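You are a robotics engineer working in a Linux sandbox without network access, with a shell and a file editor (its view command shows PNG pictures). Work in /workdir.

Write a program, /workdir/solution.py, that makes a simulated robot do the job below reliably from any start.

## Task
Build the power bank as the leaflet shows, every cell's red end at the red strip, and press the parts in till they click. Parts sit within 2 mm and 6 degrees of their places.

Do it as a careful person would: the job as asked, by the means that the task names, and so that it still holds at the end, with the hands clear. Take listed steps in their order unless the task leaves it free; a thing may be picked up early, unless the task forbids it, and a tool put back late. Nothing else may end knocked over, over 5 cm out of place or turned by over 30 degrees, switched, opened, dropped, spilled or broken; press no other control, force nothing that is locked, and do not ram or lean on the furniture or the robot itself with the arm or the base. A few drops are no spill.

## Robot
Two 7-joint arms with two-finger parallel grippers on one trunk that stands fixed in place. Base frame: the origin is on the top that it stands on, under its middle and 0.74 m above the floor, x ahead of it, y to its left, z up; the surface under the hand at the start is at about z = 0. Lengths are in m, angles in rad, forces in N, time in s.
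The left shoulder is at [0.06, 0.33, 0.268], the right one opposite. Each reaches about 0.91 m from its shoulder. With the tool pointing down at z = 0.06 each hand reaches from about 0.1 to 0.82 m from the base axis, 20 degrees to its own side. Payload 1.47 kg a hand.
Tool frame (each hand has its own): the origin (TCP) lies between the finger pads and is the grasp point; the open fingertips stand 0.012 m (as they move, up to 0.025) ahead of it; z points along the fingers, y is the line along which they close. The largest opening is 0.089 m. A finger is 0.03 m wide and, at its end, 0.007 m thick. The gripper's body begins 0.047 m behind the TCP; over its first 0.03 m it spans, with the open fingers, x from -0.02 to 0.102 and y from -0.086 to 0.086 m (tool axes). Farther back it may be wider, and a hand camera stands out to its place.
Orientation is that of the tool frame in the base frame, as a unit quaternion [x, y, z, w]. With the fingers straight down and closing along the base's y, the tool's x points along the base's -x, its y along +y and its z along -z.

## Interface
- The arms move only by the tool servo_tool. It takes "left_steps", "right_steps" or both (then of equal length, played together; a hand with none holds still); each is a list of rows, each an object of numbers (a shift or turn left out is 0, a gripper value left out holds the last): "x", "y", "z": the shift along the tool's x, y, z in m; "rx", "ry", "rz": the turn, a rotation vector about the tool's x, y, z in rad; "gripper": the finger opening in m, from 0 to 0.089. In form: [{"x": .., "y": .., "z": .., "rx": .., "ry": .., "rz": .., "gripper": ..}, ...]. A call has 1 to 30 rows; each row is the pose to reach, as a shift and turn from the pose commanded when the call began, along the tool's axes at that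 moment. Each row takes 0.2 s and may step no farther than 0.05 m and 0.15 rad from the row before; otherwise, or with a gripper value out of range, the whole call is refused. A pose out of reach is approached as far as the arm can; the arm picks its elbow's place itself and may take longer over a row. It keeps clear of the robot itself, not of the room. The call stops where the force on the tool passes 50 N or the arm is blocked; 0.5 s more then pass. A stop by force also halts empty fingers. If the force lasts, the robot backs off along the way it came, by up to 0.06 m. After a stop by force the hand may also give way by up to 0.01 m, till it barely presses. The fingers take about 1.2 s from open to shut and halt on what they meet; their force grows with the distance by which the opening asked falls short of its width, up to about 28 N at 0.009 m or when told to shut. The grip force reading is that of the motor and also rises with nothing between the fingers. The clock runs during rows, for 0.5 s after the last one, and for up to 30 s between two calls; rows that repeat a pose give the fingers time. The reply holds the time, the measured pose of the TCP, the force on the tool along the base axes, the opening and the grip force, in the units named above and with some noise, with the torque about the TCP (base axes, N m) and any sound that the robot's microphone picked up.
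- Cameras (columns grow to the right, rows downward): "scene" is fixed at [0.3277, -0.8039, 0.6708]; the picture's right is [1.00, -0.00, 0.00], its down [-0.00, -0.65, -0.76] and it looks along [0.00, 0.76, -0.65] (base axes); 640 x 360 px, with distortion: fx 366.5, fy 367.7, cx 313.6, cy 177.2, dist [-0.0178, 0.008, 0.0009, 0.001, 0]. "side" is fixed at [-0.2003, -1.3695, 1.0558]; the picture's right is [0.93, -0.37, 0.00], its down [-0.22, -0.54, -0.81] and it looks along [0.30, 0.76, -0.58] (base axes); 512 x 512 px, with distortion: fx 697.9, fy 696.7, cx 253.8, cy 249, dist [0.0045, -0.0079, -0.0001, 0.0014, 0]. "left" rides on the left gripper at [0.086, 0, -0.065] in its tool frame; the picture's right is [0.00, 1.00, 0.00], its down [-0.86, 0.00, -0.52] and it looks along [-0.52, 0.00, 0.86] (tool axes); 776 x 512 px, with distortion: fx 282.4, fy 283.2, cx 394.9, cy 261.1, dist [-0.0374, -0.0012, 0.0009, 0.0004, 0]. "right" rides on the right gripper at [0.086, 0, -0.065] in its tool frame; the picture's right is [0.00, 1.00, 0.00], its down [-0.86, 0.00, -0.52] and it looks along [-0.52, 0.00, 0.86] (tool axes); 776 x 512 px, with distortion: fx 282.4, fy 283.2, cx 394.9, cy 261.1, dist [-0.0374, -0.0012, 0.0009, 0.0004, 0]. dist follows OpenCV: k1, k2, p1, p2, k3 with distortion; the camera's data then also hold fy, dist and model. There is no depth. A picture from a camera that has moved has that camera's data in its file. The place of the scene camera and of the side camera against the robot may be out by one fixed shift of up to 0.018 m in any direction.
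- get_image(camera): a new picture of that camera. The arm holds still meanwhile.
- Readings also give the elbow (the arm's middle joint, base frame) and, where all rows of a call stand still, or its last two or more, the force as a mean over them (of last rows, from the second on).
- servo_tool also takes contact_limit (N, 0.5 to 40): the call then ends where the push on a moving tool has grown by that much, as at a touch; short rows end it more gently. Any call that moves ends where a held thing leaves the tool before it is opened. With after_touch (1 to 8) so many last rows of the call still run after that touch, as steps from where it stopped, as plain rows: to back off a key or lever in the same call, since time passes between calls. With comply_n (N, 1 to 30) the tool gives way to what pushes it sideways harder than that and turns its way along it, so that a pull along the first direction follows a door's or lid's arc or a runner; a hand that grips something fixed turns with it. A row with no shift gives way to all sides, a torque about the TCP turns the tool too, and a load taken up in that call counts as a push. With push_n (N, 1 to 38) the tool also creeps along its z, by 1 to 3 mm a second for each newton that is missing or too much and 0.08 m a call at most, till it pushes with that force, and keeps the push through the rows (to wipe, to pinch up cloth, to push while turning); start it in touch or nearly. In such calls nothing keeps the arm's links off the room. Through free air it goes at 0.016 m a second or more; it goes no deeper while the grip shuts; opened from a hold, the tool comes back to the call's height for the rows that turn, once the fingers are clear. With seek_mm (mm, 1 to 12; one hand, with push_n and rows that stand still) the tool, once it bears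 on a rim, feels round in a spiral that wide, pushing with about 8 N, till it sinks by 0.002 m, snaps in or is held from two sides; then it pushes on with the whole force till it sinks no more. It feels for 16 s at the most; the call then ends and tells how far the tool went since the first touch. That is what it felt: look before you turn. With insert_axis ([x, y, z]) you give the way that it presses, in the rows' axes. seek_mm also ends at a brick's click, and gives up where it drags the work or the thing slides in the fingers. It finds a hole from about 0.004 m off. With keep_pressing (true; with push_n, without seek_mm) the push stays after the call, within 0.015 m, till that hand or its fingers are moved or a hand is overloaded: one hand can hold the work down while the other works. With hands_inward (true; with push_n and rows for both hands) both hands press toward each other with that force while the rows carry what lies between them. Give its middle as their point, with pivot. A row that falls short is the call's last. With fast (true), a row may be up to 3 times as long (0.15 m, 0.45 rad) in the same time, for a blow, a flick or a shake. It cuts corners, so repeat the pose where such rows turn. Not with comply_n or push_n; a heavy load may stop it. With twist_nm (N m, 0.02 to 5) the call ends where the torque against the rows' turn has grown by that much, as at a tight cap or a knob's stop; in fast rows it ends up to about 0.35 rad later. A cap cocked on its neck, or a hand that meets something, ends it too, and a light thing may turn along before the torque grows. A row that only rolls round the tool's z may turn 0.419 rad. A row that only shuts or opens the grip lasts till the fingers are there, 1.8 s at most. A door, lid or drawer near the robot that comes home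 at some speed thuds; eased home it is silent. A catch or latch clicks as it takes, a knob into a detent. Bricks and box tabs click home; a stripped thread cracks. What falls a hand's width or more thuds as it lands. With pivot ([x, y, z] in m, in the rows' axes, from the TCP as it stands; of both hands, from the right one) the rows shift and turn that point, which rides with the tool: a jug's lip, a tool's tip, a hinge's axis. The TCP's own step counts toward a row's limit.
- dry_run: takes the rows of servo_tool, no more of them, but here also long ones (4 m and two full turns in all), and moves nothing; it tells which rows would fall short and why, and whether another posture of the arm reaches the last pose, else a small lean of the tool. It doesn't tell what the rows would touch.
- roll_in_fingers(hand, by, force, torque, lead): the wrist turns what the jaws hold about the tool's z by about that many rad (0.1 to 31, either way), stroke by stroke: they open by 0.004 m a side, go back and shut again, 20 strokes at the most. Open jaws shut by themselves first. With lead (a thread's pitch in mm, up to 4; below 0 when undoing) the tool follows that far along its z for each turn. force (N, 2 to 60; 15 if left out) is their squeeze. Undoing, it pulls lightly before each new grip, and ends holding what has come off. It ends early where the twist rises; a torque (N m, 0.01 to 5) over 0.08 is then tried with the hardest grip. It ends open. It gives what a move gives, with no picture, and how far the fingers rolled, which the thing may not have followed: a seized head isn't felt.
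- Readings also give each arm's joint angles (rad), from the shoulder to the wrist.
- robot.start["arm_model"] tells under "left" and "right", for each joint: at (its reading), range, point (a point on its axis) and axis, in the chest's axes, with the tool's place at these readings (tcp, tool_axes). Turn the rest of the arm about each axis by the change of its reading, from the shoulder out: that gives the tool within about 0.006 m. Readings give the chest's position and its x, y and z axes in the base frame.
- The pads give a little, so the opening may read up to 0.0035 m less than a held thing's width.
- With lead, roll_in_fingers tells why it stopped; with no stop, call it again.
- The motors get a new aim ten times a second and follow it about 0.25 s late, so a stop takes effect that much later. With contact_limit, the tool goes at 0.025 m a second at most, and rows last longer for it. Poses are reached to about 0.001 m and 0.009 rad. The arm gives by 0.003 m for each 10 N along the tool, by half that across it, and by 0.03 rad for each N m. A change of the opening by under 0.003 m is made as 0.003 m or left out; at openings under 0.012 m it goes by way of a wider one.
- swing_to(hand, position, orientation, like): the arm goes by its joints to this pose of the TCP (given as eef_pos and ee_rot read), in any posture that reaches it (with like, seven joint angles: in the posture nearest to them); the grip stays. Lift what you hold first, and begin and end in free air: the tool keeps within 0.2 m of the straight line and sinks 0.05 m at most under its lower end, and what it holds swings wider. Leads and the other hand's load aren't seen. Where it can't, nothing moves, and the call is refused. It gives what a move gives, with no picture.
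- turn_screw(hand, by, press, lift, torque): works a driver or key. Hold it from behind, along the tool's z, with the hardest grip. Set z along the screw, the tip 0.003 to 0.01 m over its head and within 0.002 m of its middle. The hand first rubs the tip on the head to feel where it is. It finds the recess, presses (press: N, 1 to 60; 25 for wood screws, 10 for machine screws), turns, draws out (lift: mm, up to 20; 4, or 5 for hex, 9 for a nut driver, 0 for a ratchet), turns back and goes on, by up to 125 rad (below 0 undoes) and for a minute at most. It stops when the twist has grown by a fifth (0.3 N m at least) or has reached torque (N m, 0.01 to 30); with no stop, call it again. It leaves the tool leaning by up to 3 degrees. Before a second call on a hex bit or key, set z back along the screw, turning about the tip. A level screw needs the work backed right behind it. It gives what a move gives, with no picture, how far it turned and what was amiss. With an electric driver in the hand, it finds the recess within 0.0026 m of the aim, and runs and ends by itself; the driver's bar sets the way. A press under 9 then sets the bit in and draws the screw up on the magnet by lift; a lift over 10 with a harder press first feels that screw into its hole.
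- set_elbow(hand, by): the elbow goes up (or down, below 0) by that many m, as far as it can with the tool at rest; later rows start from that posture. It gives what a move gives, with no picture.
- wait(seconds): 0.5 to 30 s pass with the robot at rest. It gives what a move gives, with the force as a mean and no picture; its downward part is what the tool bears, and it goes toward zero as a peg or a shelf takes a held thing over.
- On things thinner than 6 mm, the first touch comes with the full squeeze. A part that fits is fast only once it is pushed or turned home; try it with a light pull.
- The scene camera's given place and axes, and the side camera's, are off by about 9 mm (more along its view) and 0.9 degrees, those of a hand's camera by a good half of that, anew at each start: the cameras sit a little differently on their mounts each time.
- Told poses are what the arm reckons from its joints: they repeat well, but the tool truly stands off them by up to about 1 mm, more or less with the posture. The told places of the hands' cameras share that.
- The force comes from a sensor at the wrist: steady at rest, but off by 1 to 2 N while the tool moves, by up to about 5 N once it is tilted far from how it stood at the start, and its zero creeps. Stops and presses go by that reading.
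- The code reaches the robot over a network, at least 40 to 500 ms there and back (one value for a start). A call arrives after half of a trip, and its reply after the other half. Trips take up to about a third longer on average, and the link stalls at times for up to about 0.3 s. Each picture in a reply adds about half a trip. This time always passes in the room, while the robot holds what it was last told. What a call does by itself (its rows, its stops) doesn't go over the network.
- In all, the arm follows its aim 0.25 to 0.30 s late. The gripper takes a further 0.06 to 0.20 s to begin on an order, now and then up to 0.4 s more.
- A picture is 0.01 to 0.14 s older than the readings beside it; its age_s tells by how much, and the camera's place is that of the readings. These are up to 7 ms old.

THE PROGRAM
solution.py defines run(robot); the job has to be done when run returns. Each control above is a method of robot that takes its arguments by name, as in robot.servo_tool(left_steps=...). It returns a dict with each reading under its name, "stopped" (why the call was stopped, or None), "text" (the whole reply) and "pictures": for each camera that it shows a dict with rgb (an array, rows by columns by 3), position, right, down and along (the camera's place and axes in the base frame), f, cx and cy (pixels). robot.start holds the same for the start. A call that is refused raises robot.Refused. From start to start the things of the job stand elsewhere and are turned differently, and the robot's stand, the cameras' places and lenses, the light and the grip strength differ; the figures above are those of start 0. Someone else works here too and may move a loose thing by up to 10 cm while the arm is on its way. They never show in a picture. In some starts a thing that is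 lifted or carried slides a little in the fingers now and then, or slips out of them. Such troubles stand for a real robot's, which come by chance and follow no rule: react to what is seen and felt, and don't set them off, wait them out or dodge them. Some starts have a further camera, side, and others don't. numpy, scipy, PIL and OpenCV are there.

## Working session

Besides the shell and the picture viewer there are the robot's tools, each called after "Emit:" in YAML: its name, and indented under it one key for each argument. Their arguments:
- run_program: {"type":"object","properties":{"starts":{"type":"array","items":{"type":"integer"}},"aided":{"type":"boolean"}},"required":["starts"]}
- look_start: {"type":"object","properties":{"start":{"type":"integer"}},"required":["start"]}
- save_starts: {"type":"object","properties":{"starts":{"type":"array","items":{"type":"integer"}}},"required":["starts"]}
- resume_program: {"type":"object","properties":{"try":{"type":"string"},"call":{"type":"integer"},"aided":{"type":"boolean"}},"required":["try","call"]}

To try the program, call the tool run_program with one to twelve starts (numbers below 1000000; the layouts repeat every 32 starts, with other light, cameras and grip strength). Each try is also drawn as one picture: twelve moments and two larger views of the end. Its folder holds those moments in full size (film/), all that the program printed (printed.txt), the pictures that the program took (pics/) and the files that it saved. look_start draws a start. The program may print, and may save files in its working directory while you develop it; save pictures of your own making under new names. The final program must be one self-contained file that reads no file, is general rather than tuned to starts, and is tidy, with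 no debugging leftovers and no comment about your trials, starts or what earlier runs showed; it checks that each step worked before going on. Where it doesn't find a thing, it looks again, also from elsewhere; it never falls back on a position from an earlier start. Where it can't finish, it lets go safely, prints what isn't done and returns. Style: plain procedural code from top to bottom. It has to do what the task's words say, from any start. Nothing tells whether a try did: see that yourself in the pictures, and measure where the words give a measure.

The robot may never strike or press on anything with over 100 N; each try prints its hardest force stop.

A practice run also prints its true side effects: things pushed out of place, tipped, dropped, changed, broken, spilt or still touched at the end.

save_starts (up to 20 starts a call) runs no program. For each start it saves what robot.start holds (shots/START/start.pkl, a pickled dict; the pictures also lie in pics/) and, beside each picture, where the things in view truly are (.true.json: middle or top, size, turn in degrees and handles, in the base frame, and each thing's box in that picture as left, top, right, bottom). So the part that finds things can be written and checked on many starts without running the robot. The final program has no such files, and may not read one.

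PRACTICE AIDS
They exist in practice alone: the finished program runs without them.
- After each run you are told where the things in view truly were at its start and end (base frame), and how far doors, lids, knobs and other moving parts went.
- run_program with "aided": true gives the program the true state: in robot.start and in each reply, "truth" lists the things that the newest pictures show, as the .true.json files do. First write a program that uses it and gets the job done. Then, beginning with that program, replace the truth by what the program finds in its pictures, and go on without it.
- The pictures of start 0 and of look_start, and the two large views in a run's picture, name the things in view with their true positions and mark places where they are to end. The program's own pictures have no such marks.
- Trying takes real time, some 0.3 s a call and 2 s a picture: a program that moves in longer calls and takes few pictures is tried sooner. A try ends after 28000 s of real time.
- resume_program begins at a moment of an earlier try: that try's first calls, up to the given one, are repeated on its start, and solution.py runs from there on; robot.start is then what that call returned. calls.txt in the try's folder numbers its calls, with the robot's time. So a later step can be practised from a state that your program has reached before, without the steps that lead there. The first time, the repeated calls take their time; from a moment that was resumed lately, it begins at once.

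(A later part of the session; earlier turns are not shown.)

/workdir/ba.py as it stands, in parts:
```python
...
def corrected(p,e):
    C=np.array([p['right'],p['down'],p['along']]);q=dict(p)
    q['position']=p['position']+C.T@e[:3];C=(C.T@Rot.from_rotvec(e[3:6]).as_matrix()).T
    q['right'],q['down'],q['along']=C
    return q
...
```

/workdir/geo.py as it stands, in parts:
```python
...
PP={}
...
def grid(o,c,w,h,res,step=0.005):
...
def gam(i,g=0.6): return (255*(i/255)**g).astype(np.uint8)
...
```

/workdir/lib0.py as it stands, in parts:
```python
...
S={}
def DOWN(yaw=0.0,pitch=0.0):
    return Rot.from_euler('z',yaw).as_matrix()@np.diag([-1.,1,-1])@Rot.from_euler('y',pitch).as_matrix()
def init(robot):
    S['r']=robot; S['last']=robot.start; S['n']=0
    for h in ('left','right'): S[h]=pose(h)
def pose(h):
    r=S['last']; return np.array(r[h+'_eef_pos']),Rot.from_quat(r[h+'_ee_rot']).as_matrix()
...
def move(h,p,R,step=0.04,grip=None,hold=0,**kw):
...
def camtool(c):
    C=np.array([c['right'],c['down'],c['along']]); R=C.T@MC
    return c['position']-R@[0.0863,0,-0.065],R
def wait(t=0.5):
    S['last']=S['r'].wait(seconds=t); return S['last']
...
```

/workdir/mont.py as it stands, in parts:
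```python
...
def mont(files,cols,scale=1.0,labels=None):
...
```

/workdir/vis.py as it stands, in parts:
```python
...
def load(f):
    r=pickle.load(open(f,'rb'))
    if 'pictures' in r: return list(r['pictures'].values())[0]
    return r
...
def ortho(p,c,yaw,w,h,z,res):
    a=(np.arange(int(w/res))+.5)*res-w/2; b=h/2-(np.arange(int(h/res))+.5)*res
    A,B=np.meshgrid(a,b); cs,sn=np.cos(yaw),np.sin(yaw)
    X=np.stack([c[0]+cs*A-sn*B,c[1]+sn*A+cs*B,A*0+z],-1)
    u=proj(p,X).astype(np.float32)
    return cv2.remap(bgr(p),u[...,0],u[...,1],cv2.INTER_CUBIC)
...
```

View /workdir/v/a.jpg

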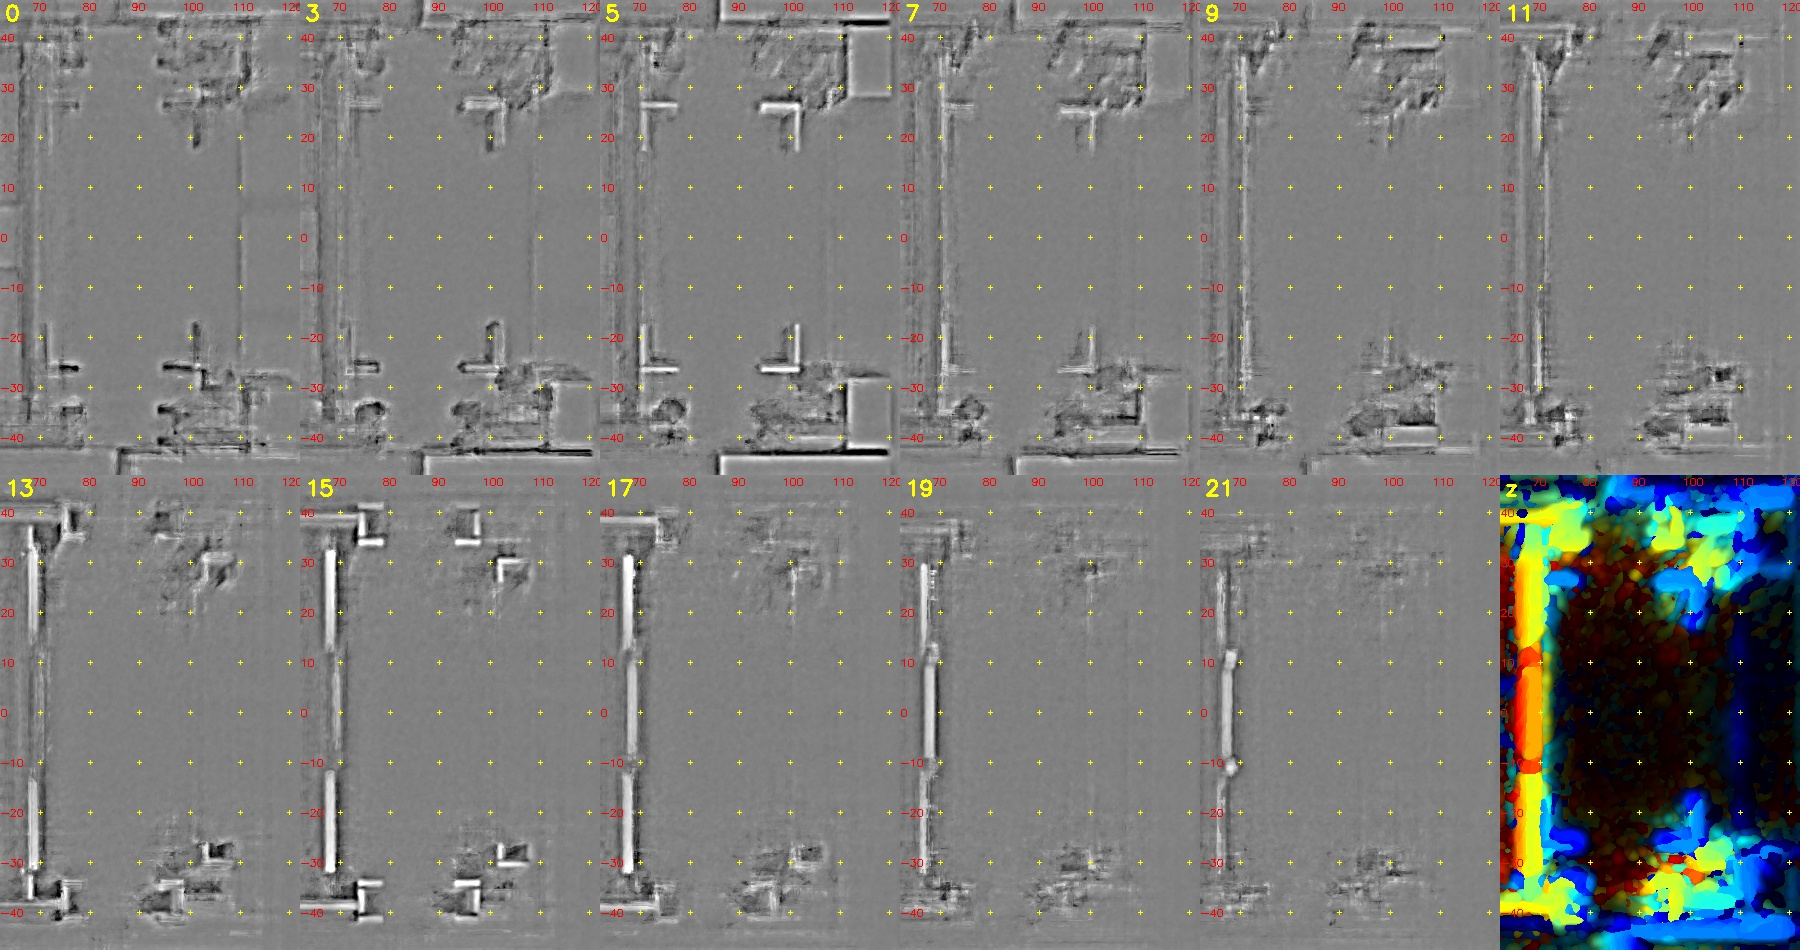

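```bash
cd /workdir; cat > geo2.py <<'E'
from geo import *
def med(c,w,h,z,res,rng=0.11):
    G=[]
    for k,q in PP.items():
        if abs(q['position'][0]-c[0])>rng or q['position'][2]>0.2: continue
        o=ortho(q,c,0,w,h,z,res).astype(np.float32).mean(2);ok=cv2.erode((o>0).astype(np.uint8),np.ones((9,9)))>0
        l=np.log(o+10);g=l-cv2.GaussianBlur(l,(0,0),0.003/res);G.append(np.where(ok,g,np.nan))
    return np.nanmedian(G,0)
def show(c,w,h,z,res,rng=0.11,st=0.005): return grid(cv2.cvtColor(np.clip(128+med(c,w,h,z,res,rng)*250,0,255).astype(np.uint8),cv2.COLOR_GRAY2BGR),c,w,h,res,st)
if __name__=='__main__':
    L=[show([0.09,0.031],0.05,0.03,z,0.00008,0.07) for z in (0.005,0.010,0.015)]+[show([0.09,-0.031],0.05,0.03,z,0.00008,0.07) for z in (0.005,0.010,0.015)]
    zs=(0.008,0.010,0.012,0.014,0.016,0.021)
    L+=[show([-0.088,0.026],0.05,0.03,z,0.00008,0.07) for z in zs[:5]]+[show([-0.088,0.005],0.05,0.03,0.021,0.00008,0.07)]
    cv2.imwrite('v/a.jpg',mont(L,3,1,[5,10,15,5,10,15]+list(zs)))
E
python3 geo2.py 2>/dev/null
```

```text
(no output)
```

View /workdir/v/a.jpg

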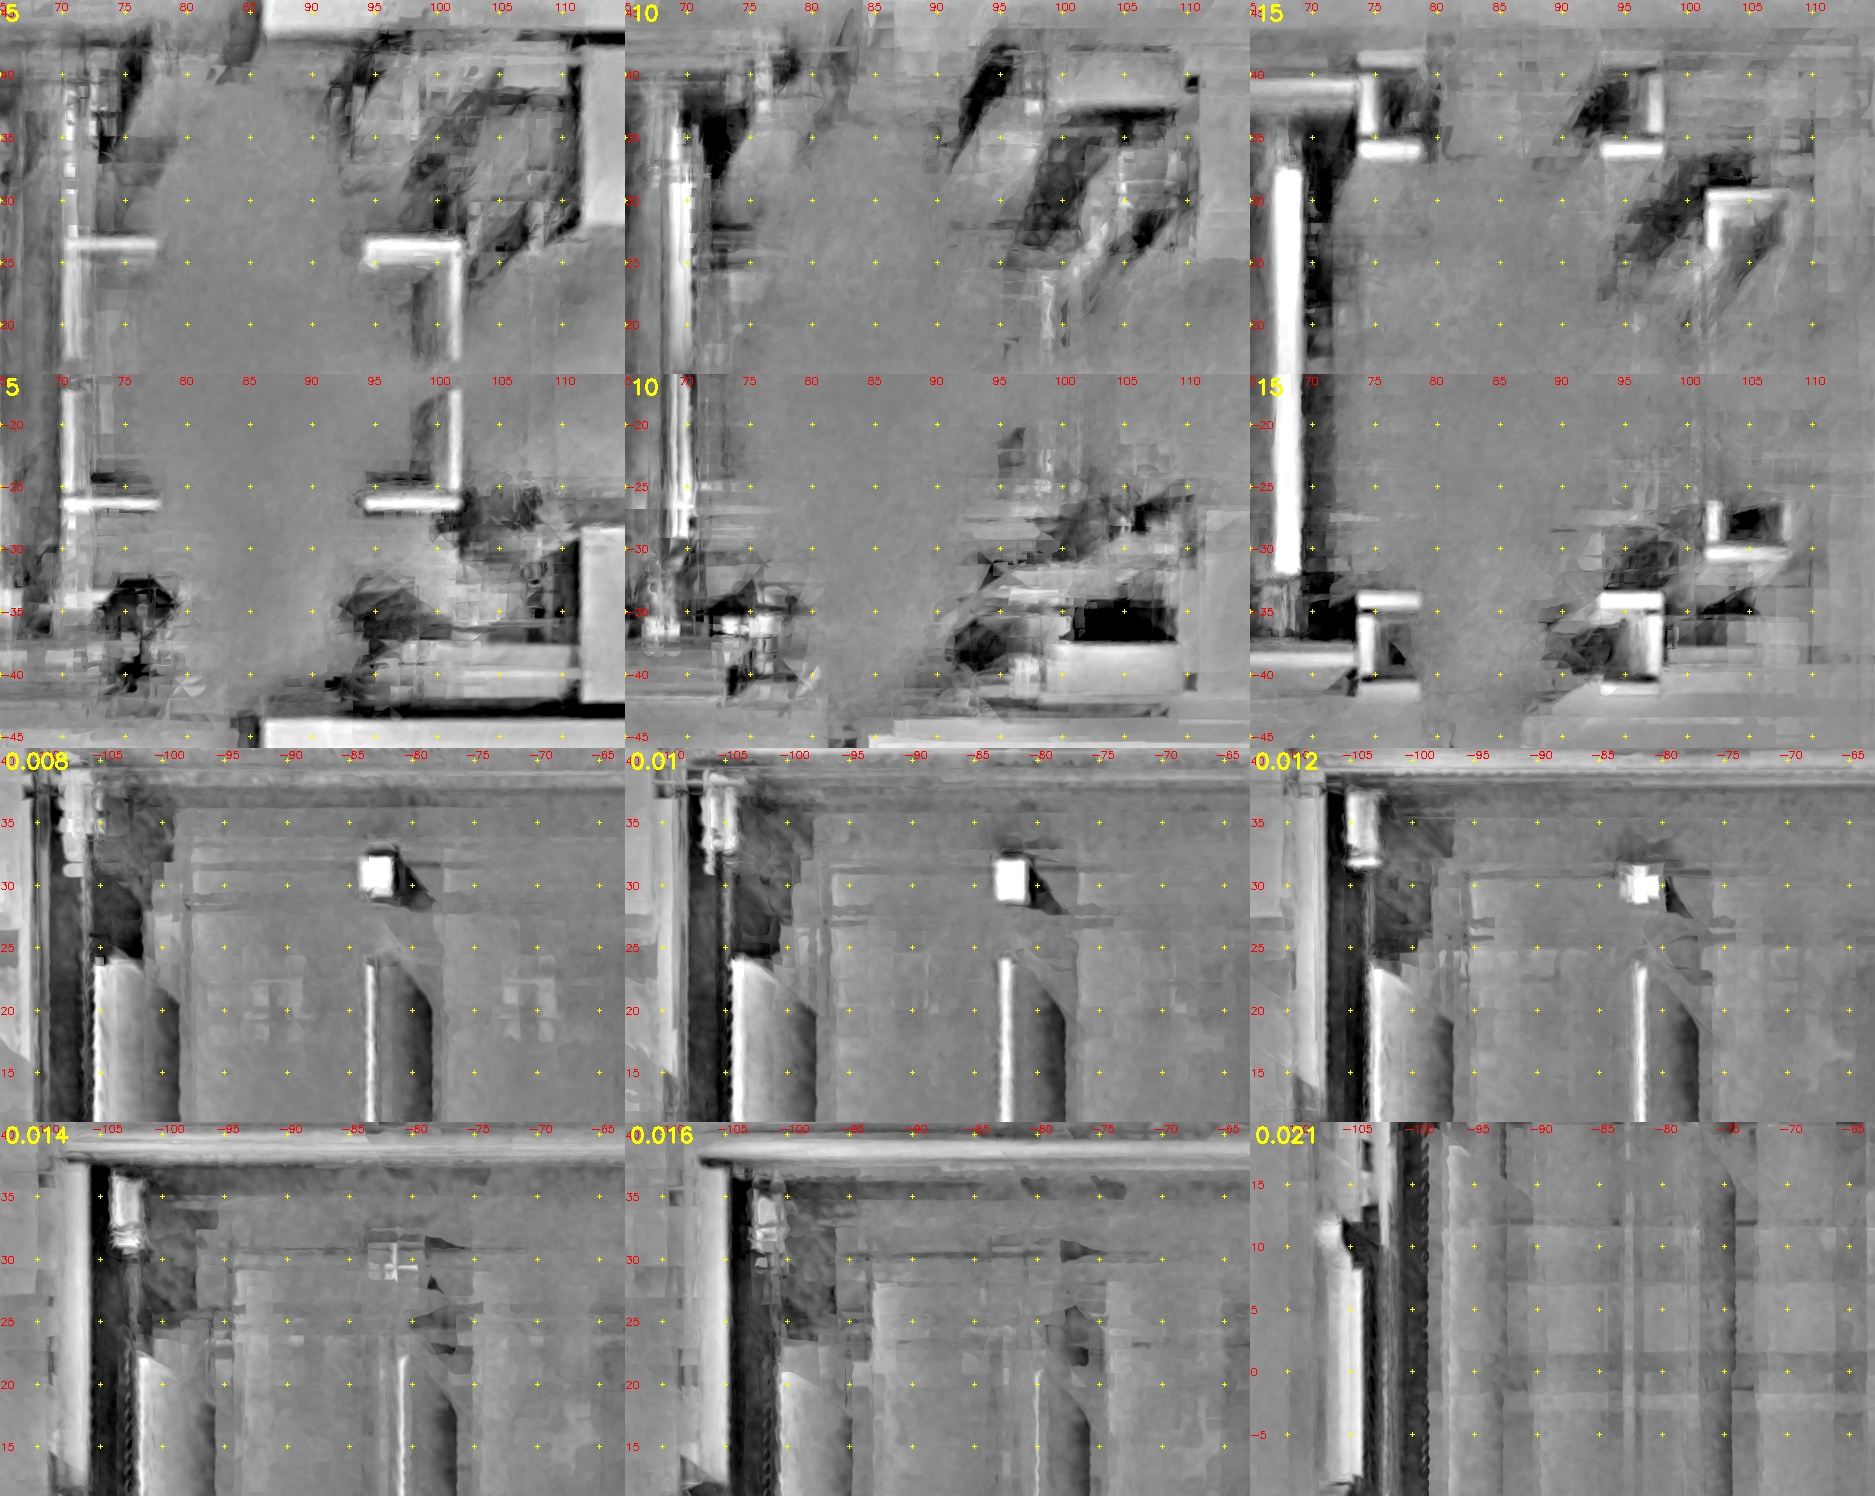

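```bash
cd /workdir; cat > geo3.py <<'E'
from ba import *
from geo import grid,gam
fs,x=pickle.load(open('ba7.pkl','rb'))
def cams(files,c,yaw,dz):
    out={}
    for f in files:
        q=corrected(load(f),x[:6]);R=Rot.from_euler('z',yaw).as_matrix()
        q['position']=R.T@(q['position']-[c[0],c[1],dz])
        for k in('right','down','along'): q[k]=R.T@q[k]
        out[f.split('/')[-1][:-4]]=q
    return out
def med(PP,c,w,h,z,res):
    G=[]
    for k,q in PP.items():
        o=ortho(q,c,0,w,h,z,res).astype(np.float32);ok=cv2.erode((o.sum(2)>0).astype(np.uint8),np.ones((5,5)))>0
        G.append(np.where(ok[...,None],o,np.nan))
    return np.nan_to_num(np.nanmedian(G,0)).astype(np.uint8)
if __name__=='__main__':
    F=['runs/004_start7/%s.pkl'%n for n in['b0','b1','c2','c3','a4']]+['runs/006_start7/%s.pkl'%n for n in['p0','p3','p7','p10','p4']]+['runs/005_start7/t%d.pkl'%n for n in range(2)]
    PP=cams(F,[0.303,-0.219],np.radians(-98),0.001)
    for k,q in PP.items(): print(k,q['position']*1000)
    c=[0,0];w,h,res=0.04,0.06,0.00011
    zs=(0.016,0.018,0.021,0.023,0.025,0.027)
    L=[grid(gam(med(PP,c,w,h,z,res),.5),c,w,h,res) for z in zs[:5]]
    L+=[grid(gam(ortho(PP[k],c,0,w,h,0.025,res),.5),c,w,h,res) for k in ('p0','p7','p3','a4','p10')]
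    L+=[grid(gam(ortho(PP[k],c,0,w,h,0.022,res),.5),c,w,h,res) for k in ('b0','b1','c2','t0','t1')]
    cv2.imwrite('v/a.jpg',mont(L,5,1))
E
python3 geo3.py 2>/dev/null
```

```text
b0 [  2.   -88.14 164.77]
b1 [ 83.16 -88.65 165.27]
c2 [ 81.73 -78.45 115.06]
c3 [ 21.92 -84.73 115.15]
a4 [-10.91  15.44 134.78]
p0 [-40.27  -0.96 144.94]
p3 [ 10.    39.17 146.15]
p7 [ 28.69 -29.9  145.15]
p10 [ 87.89 -21.18 145.47]
p4 [ 60.52  46.98 145.2 ]
t0 [-100.91  -36.82  132.98]
t1 [-108.14   16.16  144.2 ]
```

View /workdir/v/a.jpg

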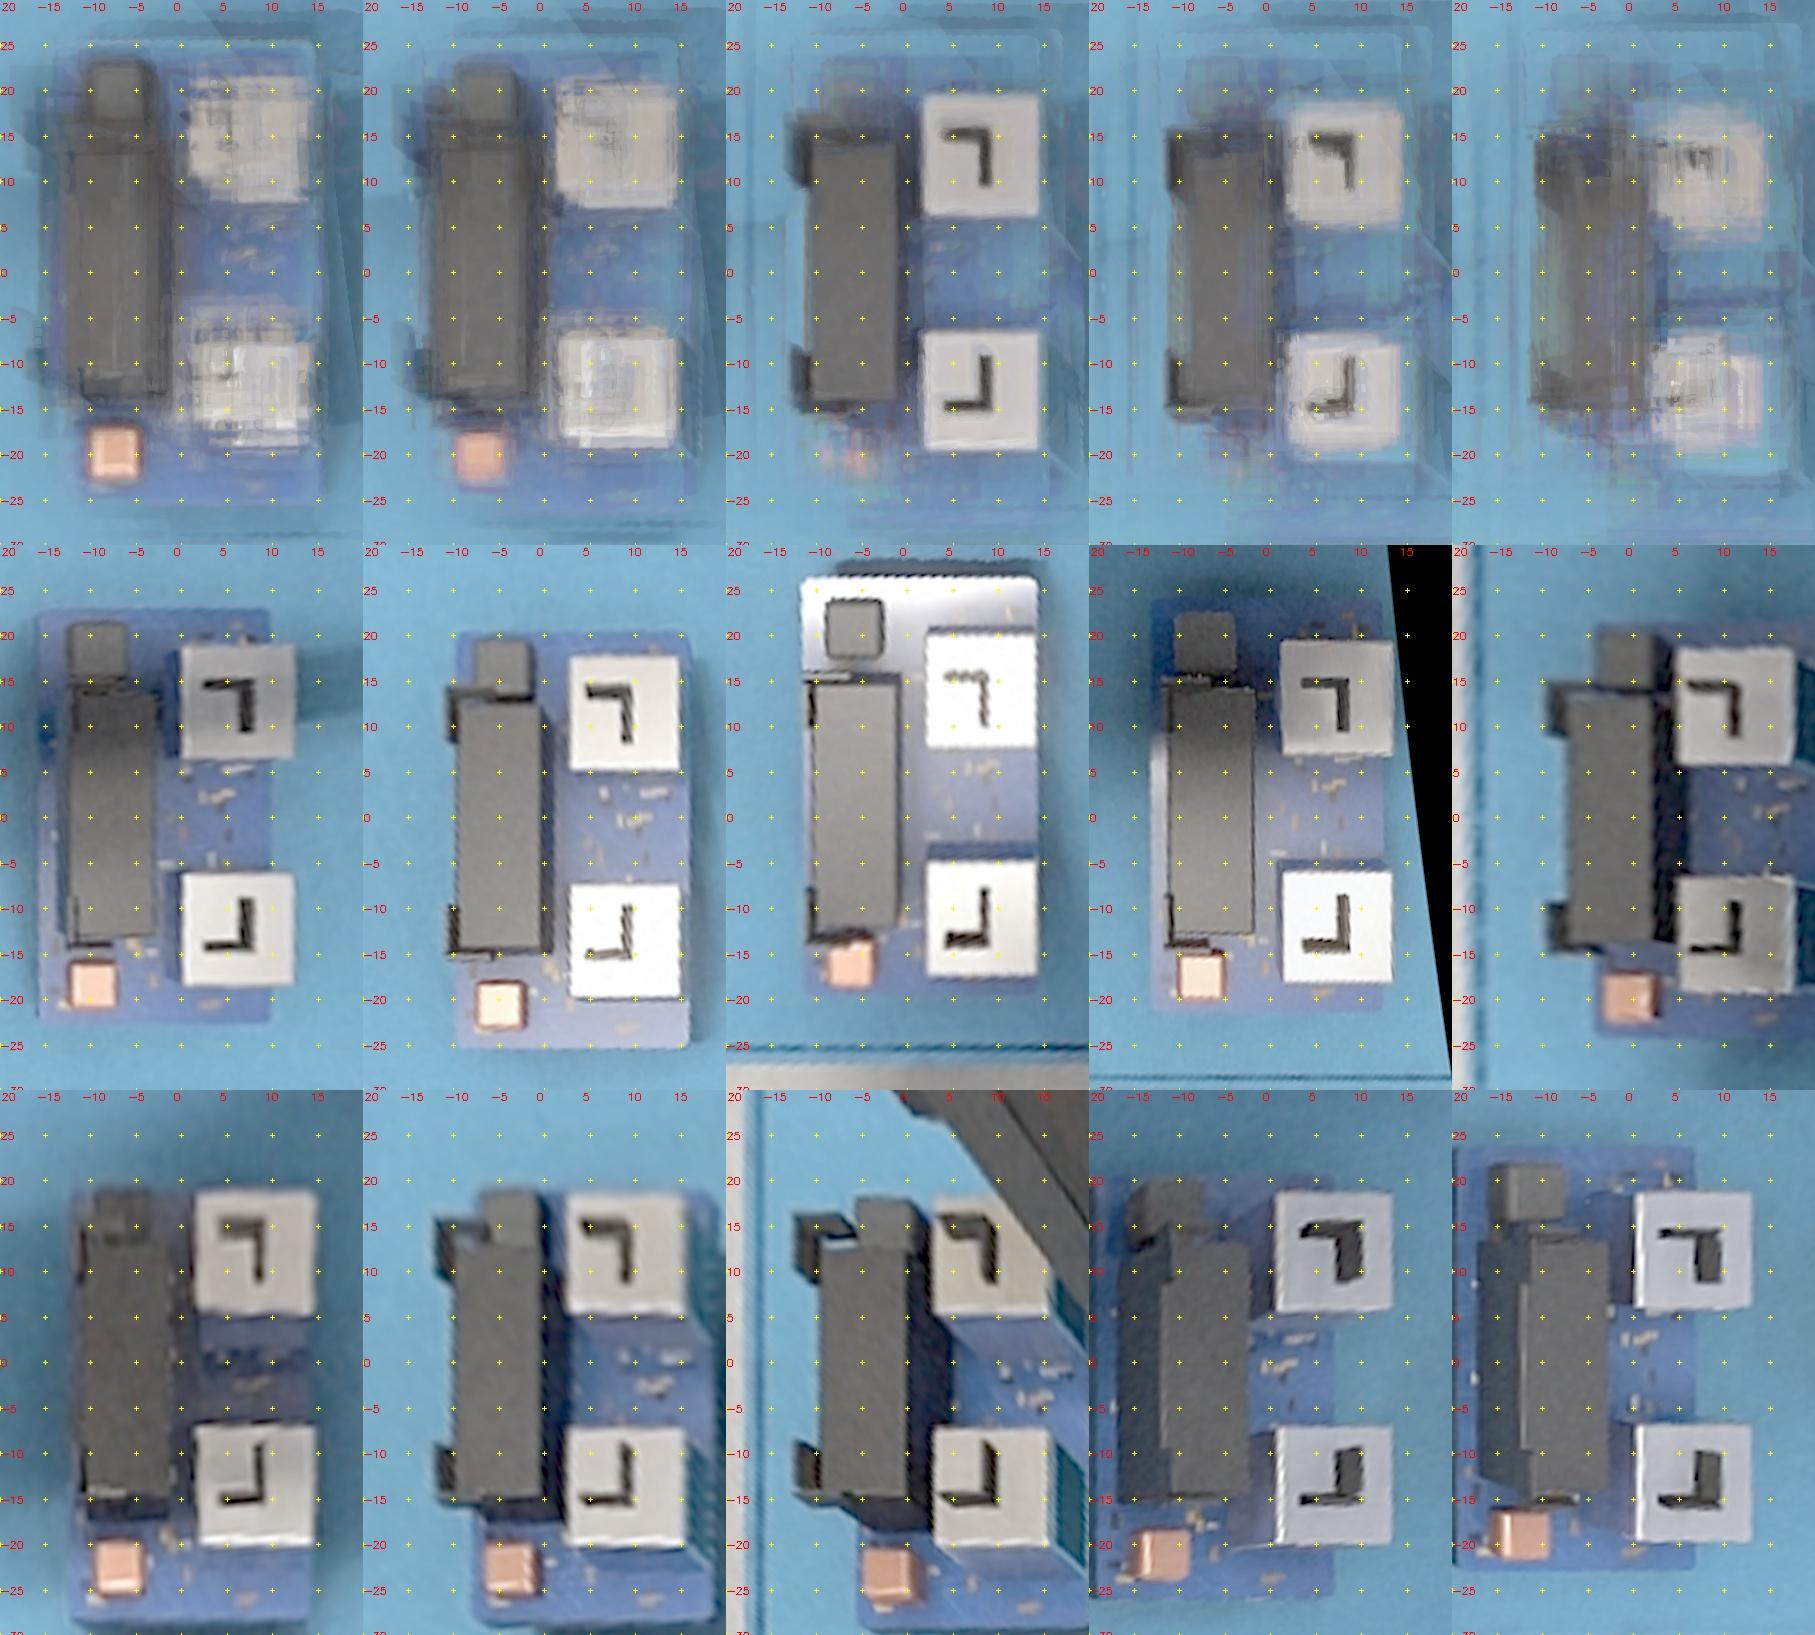

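```bash
cd /workdir; cat > kin0.py <<'E'
import pickle,numpy as np,json
from scipy.spatial.transform import Rotation as Rot
np.set_printoptions(precision=4,suppress=True,linewidth=200)
d=pickle.load(open('shots/0/start.pkl','rb'))
for h in ('left','right'):
    m=d['arm_model'][h]
    P=np.array(m['point']+[m['tcp']]);A=np.array(m['axis']);R=np.array(m['tool_axes']).T
    for j in range(7):
        r=Rot.from_rotvec(A[j]/np.linalg.norm(A[j])*(-m['at'][j])).as_matrix()
        P[j+1:]=(P[j+1:]-P[j])@r.T+P[j];A[j+1:]=A[j+1:]@r.T;R=r@R
    print(h);print(np.c_[P[:7],A]);print(P[7]);print(R)
for s in range(32):
    th={}
    for c in ['scene','right','left','side']:
        for x in json.load(open(f'shots/{s}/pics/000_{c}.true.json'))['things']: th[(x['name'],tuple(x['centre']))]=x
    o=[]
    for (n,c),x in th.items():
        dl=np.hypot(c[0]-.06,c[1]-.33);dr=np.hypot(c[0]-.06,c[1]+.33);dp=np.hypot(c[0],c[1])
        if min(dl,dr)<0.15 or dp<0.15: o.append('%s(%.2f,%.2f,%d) L%.3f R%.3f'%(n.split()[-1],c[0],c[1],x['yaw'],dl,dr))
    print(s,' '.join(o))
E
python3 kin0.py
```

```text
left
[[ 0.06    0.33    0.      0.      0.     -1.    ]
 [ 0.06    0.33    0.     -0.0001  1.      0.    ]
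 [ 0.06    0.33    0.2931  0.     -0.     -0.9999]
 [ 0.1126  0.33    0.2931 -0.      1.     -0.    ]
 [ 0.0351  0.33    0.6355  0.0001 -0.0001 -1.0001]
 [ 0.0351  0.33    0.6355 -0.0001  1.     -0.0001]
 [-0.0409  0.33    0.7325  0.0001 -0.     -1.    ]]
[-0.0409  0.33    0.8823]
[[-1.      0.0001 -0.0001]
 [-0.0001 -1.      0.    ]
 [-0.0001  0.      1.    ]]
right
[[ 0.06   -0.33    0.      0.      0.      1.    ]
 [ 0.06   -0.33    0.      0.      1.      0.    ]
 [ 0.06   -0.33    0.293  -0.0001  0.      1.    ]
 [ 0.1125 -0.33    0.2931  0.0001  0.9999  0.    ]
 [ 0.035  -0.33    0.6356 -0.     -0.      1.    ]
 [ 0.035  -0.33    0.6356  0.0001  1.     -0.    ]
 [-0.041  -0.33    0.7326 -0.0001  0.      1.    ]]
[-0.041  -0.3301  0.8824]
[[-1.     -0.0001 -0.0001]
 [ 0.0001 -1.      0.    ]
 [-0.0001  0.      1.    ]]
0 cell(0.17,0.41,131) L0.137 R0.749
1 board(0.13,0.06,-83) L0.279 R0.397 display(0.14,0.01,-83) L0.334 R0.344
2 
3 cell(0.13,0.22,-172) L0.130 R0.557 cell(0.12,0.01,-19) L0.322 R0.348
4 cell(0.20,0.35,86) L0.140 R0.693 cell(0.15,0.00,-106) L0.339 R0.343
5 plate(0.20,-0.30,-103) L0.646 R0.146 cell(0.00,0.43,-47) L0.115 R0.761
6 cell(0.13,0.46,-13) L0.148 R0.794 cell(0.14,0.41,154) L0.117 R0.748 cell(0.20,0.30,-94) L0.145 R0.643
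7 
8 
9 cell(0.10,-0.06,132) L0.388 R0.277
10 cell(0.05,0.47,-100) L0.145 R0.805 board(0.13,0.05,-78) L0.293 R0.383 display(0.15,-0.01,-78) L0.349 R0.333
11 cell(0.13,-0.04,169) L0.373 R0.301 cell(0.07,-0.21,175) L0.536 R0.124
12 cell(0.17,0.42,143) L0.142 R0.762
13 cell(0.06,0.21,95) L0.117 R0.543
14 cell(0.12,0.04,-79) L0.293 R0.378 cell(0.06,-0.13,-93) L0.464 R0.196
15 lens(0.19,-0.31,-90) L0.656 R0.129 panel(0.19,-0.36,-90) L0.707 R0.133 display(0.19,-0.26,-90) L0.606 R0.144
16 
17 
18 board(0.18,-0.33,-87) L0.666 R0.122 display(0.19,-0.38,-87) L0.721 R0.136
19 cell(0.17,0.41,35) L0.141 R0.752 cell(0.17,0.35,139) L0.106 R0.685
20 cell(0.07,-0.11,-108) L0.442 R0.218
21 cell(0.18,0.26,-2) L0.137 R0.606 cell(0.15,0.02,-168) L0.326 R0.357
22 
23 cell(0.11,0.05,-177) L0.283 R0.384 cell(0.05,-0.19,-41) L0.516 R0.145
24 cell(0.12,0.44,75) L0.127 R0.775 cell(0.20,0.33,-102) L0.142 R0.673
25 cell(0.12,0.22,-85) L0.124 R0.554 cell(0.12,0.08,-101) L0.261 R0.412
26 plate(0.18,-0.40,-100) L0.740 R0.138 lens(0.19,-0.30,-100) L0.640 R0.133 panel(0.18,-0.35,-100) L0.689 R0.121 cell(0.19,0.34,81) L0.132 R0.686
27 cell(0.10,0.04,-101) L0.288 R0.376
28 
29 cell(0.10,0.10,-179) L0.237 R0.428
30 cell(0.18,0.30,21) L0.128 R0.646 cell(0.16,0.25,-54) L0.128 R0.591 board(0.20,-0.33,-96) L0.674 R0.142 display(0.20,-0.38,-96) L0.727 R0.147
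31 cell(0.17,0.32,13) L0.116 R0.657
```

```bash
cd /workdir; cat > body.py <<'E'
def row(h,p,R):
    p0,R0=S[h]
    return dict(zip(('x','y','z','rx','ry','rz'),map(float,np.r_[R0.T@(np.array(p)-p0),Rot.from_matrix(R0.T@R).as_rotvec()])))
def run(robot):
    init(robot)
    np.set_printoptions(precision=2,suppress=True)
    move('left',[0.2,0.6,0.3],DOWN())
    h='right'
    out=[]
    for rel in (-3.0,-2.3,-1.57,-0.9):
        move(h,[0.40,-0.33,0.15],DOWN(rel))
        for r in (0.105,0.12,0.14,0.16,0.18,0.2,0.22):
            line=''
            for t in (0,10,20,30,40):
                R=Rot.from_euler('y',np.radians(t)).as_matrix()@DOWN(rel)
                tip=np.array([0.06+r,-0.33,0.005]);P=tip-0.025*R[:,2]
                q=robot.dry_run(right_steps=[row(h,P+[0,0,0.07],R),row(h,P,R)])
                out.append((rel,r,t,q))
    pickle.dump(out,open('dry.pkl','wb'))
    move(h,[0.33,-0.15,0.15],DOWN())
    for yaw in (0,-0.8,-1.6,-2.4,-3.1,-3.9,-4.6):
        P=np.array([0.325,-0.03,0.09])-DOWN(yaw)[:,0]*0.03
        move(h,P,DOWN(yaw)); r=wait(); c=robot.get_image(camera=h)['pictures'][h]; p,R=camtool(c);p1,R1=pose(h)
        print('   cam-tcp',(p-p1)*1000,R1.T@(p-p1)*1000,Rot.from_matrix(R@R1.T).as_rotvec()*1000,r['right_joint angles'])
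    move(h,[0.33,-0.15,0.15],DOWN(-3.1),grip=0.0,hold=3)
    for P in ([0.32,-0.108,0.0],[0.32,-0.18,0.0],[0.22,-0.12,0]):
        move(h,np.array(P)+[0,0,0.048],DOWN(-3.14) if P[1]<-0.11 else DOWN(-3.14))
        r=move(h,np.array(P)+[0,0,0.02],DOWN(-3.14),step=0.001,contact_limit=3)
        r=wait();print(r[h+'_eef_pos'],r[h+'_wrist_force'])
        move(h,np.array(P)+[0,0,0.08],DOWN(-3.14))
    t=time.time()
    r=robot.swing_to(hand=h,position=[0.3,-0.5,0.2],orientation=list(Rot.from_matrix(DOWN(1.0)).as_quat()),like=[-0.6,-0.3,0,2.2,0,1.2,1.5]);print(r['text'],time.time()-t)
E
sed -i 's/^    if bad: print.*/    if bad: print(extra(r))/' lib0.py
cat lib0.py body.py > solution.py
```

```text
(no output)
```

Emit:
run_program:
  starts: [7]

```text
start 7: the program ran to its end; ended at 82 s after 181 calls; force stops 0; side effects: none; picture: runs/007_start7/film.png
truly, at the start (base frame, m): red contact strip middle [0.476, 0.271, 0.013], turned -90.0 degrees; white contact strip middle [0.436, 0.271, 0.013], turned -90.0 degrees; orange port plate middle [0.281, -0.428, 0.014], turned -98.0 degrees; white torch lens middle [0.288, -0.323, 0.014], turned -98.0 degrees; purple key panel middle [0.281, -0.374, 0.014], turned -98.0 degrees; green round cell middle [0.212, 0.328, 0.009], turned 63.0 degrees; green round cell middle [0.222, 0.299, 0.011], turned -98.0 degrees; green round cell middle [0.334, 0.295, 0.016], turned -109.0 degrees; green round cell middle [0.397, 0.253, 0.013], turned -172.0 degrees; green round cell middle [0.318, 0.253, 0.014], turned 90.0 degrees; green round cell middle [0.292, 0.173, 0.015], turned -116.0 degrees; green round cell middle [0.203, 0.197, 0.009], turned 123.0 degrees; green round cell middle [0.228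, 0.065, 0.009], turned -59.0 degrees; blue socket board middle [0.303, -0.219, 0.02], turned -98.0 degrees; charge display middle [0.295, -0.273, 0.014], turned -98.0 degrees; yellow cell bar middle [0.352, -0.327, 0.016], turned -98.0 degrees
truly, at the end (base frame, m): red contact strip middle [0.476, 0.271, 0.013], turned -90.0 degrees; white contact strip middle [0.436, 0.271, 0.013], turned -90.0 degrees; orange port plate middle [0.281, -0.428, 0.014], turned -98.0 degrees; white torch lens middle [0.288, -0.323, 0.014], turned -98.0 degrees; purple key panel middle [0.281, -0.374, 0.014], turned -98.0 degrees; green round cell middle [0.212, 0.328, 0.009], turned 63.0 degrees; green round cell middle [0.222, 0.299, 0.011], turned -98.0 degrees; green round cell middle [0.334, 0.295, 0.016], turned -109.0 degrees; green round cell middle [0.397, 0.253, 0.013], turned -172.0 degrees; green round cell middle [0.318, 0.253, 0.014], turned 90.0 degrees; green round cell middle [0.292, 0.173, 0.015], turned -116.0 degrees; green round cell middle [0.203, 0.197, 0.009], turned 123.0 degrees; green round cell middle [0.228, 0.065, 0.009], turned -59.0 degrees; blue socket board middle [0.303, -0.219, 0.02], turned -98.0 degrees; charge display middle [0.295, -0.273, 0.014], turned -98.0 degrees; yellow cell bar middle [0.352, -0.327, 0.016], turned -98.0 degrees
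1  0.02] err [ 0.3  0.1 19.3] [-0.  0. -0.] stopped in row 11 (right hand): the force on the tool changed by as much as was asked; the commanded pose now lies on the row's line, as far along as the tool got pics [] 59.4
["stopped in row 11 (right hand): the force on the tool changed by as much as was asked; the commanded pose now lies on the row's line, as far along as the tool got"]
[0.3204, -0.1079, 0.0393] [-0.2, 0.6, 0.6]
move right [ 0.32 -0.11  0.08] err [-0.9 -0.6  0.5] [ 0. -0.  0.] None pics [] 61.5
move right [ 0.32 -0.18  0.05] err [-0.1 -0.2  0.2] [0. 0. 0.] None pics [] 62.6
move right [ 0.32 -0.18  0.02] err [0.3 0.2 8.3] [0. 0. 0.] stopped in row 22 (right hand): the force on the tool changed by as much as was asked; the commanded pose now lies on the row's line, as far along as the tool got pics [] 67.6
["stopped in row 22 (right hand): the force on the tool changed by as much as was asked; the commanded pose now lies on the row's line, as far along as the tool got"]
[0.3204, -0.1797, 0.0283] [-0.2, 0.2, 0.3]
move right [ 0.32 -0.18  0.08] err [-0.3 -0.8 -0.2] [ 0. -0.  0.] None pics [] 69.8
move right [ 0.22 -0.12  0.05] err [-0.4 -0.1  0. ] [-0. -0.  0.] None pics [] 71.4
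move right [ 0.22 -0.12  0.02] err [-0.4 -0.4  4.5] [ 0. -0.  0.] stopped in row 25 (right hand): the force on the tool changed by as much as was asked; the commanded pose now lies on the row's line, as far along as the tool got pics [] 77.0
["stopped in row 25 (right hand): the force on the tool changed by as much as was asked; the commanded pose now lies on the row's line, as far along as the tool got"]
[0.2197, -0.1203, 0.0246] [-0.3, 0.1, 0.6]
move right [ 0.22 -0.12  0.08] err [-0.2  0.1 -0.4] [ 0.   -0.01  0.  ] None pics [] 79.2
clock: 82.0
left_eef_pos: [0.1999, 0.6001, 0.3001]
left_ee_rot: [0.0, 1.0, 0.0, 0.0]
left_wrist_force: [0.1, 0.0, -0.2]
left_ft_torque: [-0.02, 0.02, 0.0]
left_opening: 0.0887
left_gripper_force: 0.0
left_joint angles: [0.817, -1.616, -0.691, 2.227, -0.974, 2.262, -3.042]
left_elbow: [-0.1171, 0.5671, 0.295]
right_eef_pos: [0.3001, -0.5002, 0.1999]
right_ee_rot: [-0.48, 0.878, 0.0, -0.001]
right_wrist_force: [-0.3, 0.0, 0.9]
right_ft_torque: [0.0, -0.05, 0.0]
right_opening: 0.0
right_gripper_force: 22.0
right_joint angles: [-0.855, -0.607, 0.218, 2.653, 0.138, 1.087, 1.401]
right_elbow: [-0.013, -0.2279, 0.5378]
chest position: [0.0001, -0.0, 0.2681]
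chest axes: [[1.0, -0.0001, 0.0], [0.0001, 1.0, 0.0], [0.0, 0.0, 1.0]] 2.4394118785858154
```

```bash
cd /workdir; cut -c1-200 runs/007_start7/printed.txt | head -42; python3 -c "
import pickle
o=pickle.load(open('runs/007_start7/dry.pkl','rb'))
for i in (0,2,4,34): print(o[i])
"
```

```text
move left [0.2 0.6 0.3] err [0.  0.2 0.1] [-0. -0.  0.] None pics [] 3.0
move right [ 0.4  -0.33  0.15] err [-0.4  0.1  0.4] [ 0. -0.  0.] None pics [] 8.0
move right [ 0.4  -0.33  0.15] err [ 0.3 -0.1  0.1] [ 0. -0.  0.] None pics [] 13.5
move right [ 0.4  -0.33  0.15] err [-0.1  0.2  0.2] [ 0.  0. -0.] None pics [] 19.1
move right [ 0.4  -0.33  0.15] err [-0.1 -0.1 -0.2] [ 0.  0. -0.] None pics [] 24.3
move right [ 0.33 -0.15  0.15] err [-0.8  0.2  0.2] [0. 0. 0.] None pics [] 30.4
move right [ 0.35 -0.03  0.09] err [-0.3  1.4 -0.4] [0. 0. 0.] None pics [] 31.8
   cam-tcp [ 0.38 -0.75  0.07] [-0.38 -0.75 -0.07] [-1.25 -3.63 -0.81] [0.883, 0.066, -0.091, 2.407, 0.014, 0.67, -2.361]
move right [ 0.35 -0.05  0.09] err [-0.3 -0.3 -0.1] [-0. -0. -0.] None pics [] 35.0
   cam-tcp [ 0.21 -0.57  0.03] [-0.56 -0.25 -0.03] [-1.21 -1.52 -1.31] [0.873, 0.002, -0.098, 2.485, -0.002, 0.654, -1.567]
move right [ 0.32 -0.06  0.09] err [-0.   0.3  0.2] [-0. -0. -0.] None pics [] 38.1
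   cam-tcp [-0.11 -0.61 -0.29] [-0.61 -0.1   0.29] [-2.3  -1.92 -0.76] [0.853, -0.063, -0.056, 2.557, -0.01, 0.648, -0.735]
move right [ 0.3  -0.05  0.09] err [-0.2  0.3  0.2] [-0. -0.  0.] None pics [] 41.2
   cam-tcp [-0.13 -0.67 -0.07] [-0.55  0.4   0.08] [-1.07 -1.05 -1.35] [0.831, -0.086, 0.028, 2.581, 0.0, 0.646, 0.113]
move right [ 0.29 -0.03  0.09] err [ 0.2  0.5 -0.1] [-0.  0. -0.] None pics [] 44.3
   cam-tcp [ 0.09 -0.59 -0.5 ] [0.07 0.59 0.5 ] [-0.69 -2.17 -1.43] [0.81, -0.052, 0.096, 2.546, 0.007, 0.651, 0.857]
move right [ 0.3  -0.01  0.09] err [-0.2  0.2 -0.5] [-0.  0. -0.] None pics [] 47.4
   cam-tcp [ 0.5  -0.59 -0.07] [0.77 0.08 0.07] [-1.48 -1.88  0.75] [0.794, 0.016, 0.129, 2.468, -0.002, 0.663, 1.682]
move right [ 0.32 -0.    0.09] err [0.5 0.3 0.3] [ 0.  0. -0.] None pics [] 50.3
   cam-tcp [ 0.08 -1.01 -0.22] [1.02 0.04 0.22] [-1.16 -1.82 -1.28] [0.789, 0.065, 0.11, 2.405, -0.012, 0.672, 2.367]
move right [ 0.33 -0.15  0.15] err [-0.1  0.2 -0.2] [ 0.  0. -0.] None pics [] 55.0
move right [ 0.32 -0.11  0.05] err [ 0.2 -0.5  0.1] [-0.    0.   -0.01] None pics [] 56.5
move right [ 0.32 -0.11  0.02] err [ 0.3  0.1 19.3] [-0.  0. -0.] stopped in row 11 (right hand): the force on the tool changed by as much as was asked; the commanded pose now lies on the row's line, 
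["stopped in row 11 (right hand): the force on the tool changed by as much as was asked; the commanded pose now lies on the row's line, as far along as the tool got"]
[0.3204, -0.1079, 0.0393] [-0.2, 0.6, 0.6]
move right [ 0.32 -0.11  0.08] err [-0.9 -0.6  0.5] [ 0. -0.  0.] None pics [] 61.5
move right [ 0.32 -0.18  0.05] err [-0.1 -0.2  0.2] [0. 0. 0.] None pics [] 62.6
move right [ 0.32 -0.18  0.02] err [0.3 0.2 8.3] [0. 0. 0.] stopped in row 22 (right hand): the force on the tool changed by as much as was asked; the commanded pose now lies on the row's line, as far
["stopped in row 22 (right hand): the force on the tool changed by as much as was asked; the commanded pose now lies on the row's line, as far along as the tool got"]
[0.3204, -0.1797, 0.0283] [-0.2, 0.2, 0.3]
move right [ 0.32 -0.18  0.08] err [-0.3 -0.8 -0.2] [ 0. -0.  0.] None pics [] 69.8
move right [ 0.22 -0.12  0.05] err [-0.4 -0.1  0. ] [-0. -0.  0.] None pics [] 71.4
move right [ 0.22 -0.12  0.02] err [-0.4 -0.4  4.5] [ 0. -0.  0.] stopped in row 25 (right hand): the force on the tool changed by as much as was asked; the commanded pose now lies on the row's line, 
["stopped in row 25 (right hand): the force on the tool changed by as much as was asked; the commanded pose now lies on the row's line, as far along as the tool got"]
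[0.2197, -0.1203, 0.0246] [-0.3, 0.1, 0.6]
move right [ 0.22 -0.12  0.08] err [-0.2  0.1 -0.4] [ 0.   -0.01  0.  ] None pics [] 79.2
clock: 82.0
left_eef_pos: [0.1999, 0.6001, 0.3001]
left_ee_rot: [0.0, 1.0, 0.0, 0.0]
left_wrist_force: [0.1, 0.0, -0.2]
left_ft_torque: [-0.02, 0.02, 0.0]
left_opening: 0.0887
(-3.0, 0.105, 0, {'stopped': None, 'text': 'right hand would fall short: row 1, 2 (row 1: joint 2, 4 at its end (1 is at the shoulder); short by 0.031 m and 0.0 rad; no clear posture reaches the last pose from here; it does with the tool turned by [-0.419, 0.314, 0.0] rad about the base axes)', 'right hand would fall short': 'row 1, 2 (row 1: joint 2, 4 at its end (1 is at the shoulder); short by 0.031 m and 0.0 rad; no clear posture reaches the last pose from here; it does with the tool turned by [-0.419, 0.314, 0.0] rad about the base axes)', 'pictures': {}})
(-3.0, 0.105, 20, {'stopped': None, 'text': 'every row is in reach', 'every row is in reach': '', 'pictures': {}})
(-3.0, 0.105, 40, {'stopped': None, 'text': 'every row is in reach', 'every row is in reach': '', 'pictures': {}})
(-3.0, 0.22, 40, {'stopped': None, 'text': 'every row is in reach', 'every row is in reach': '', 'pictures': {}})
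```

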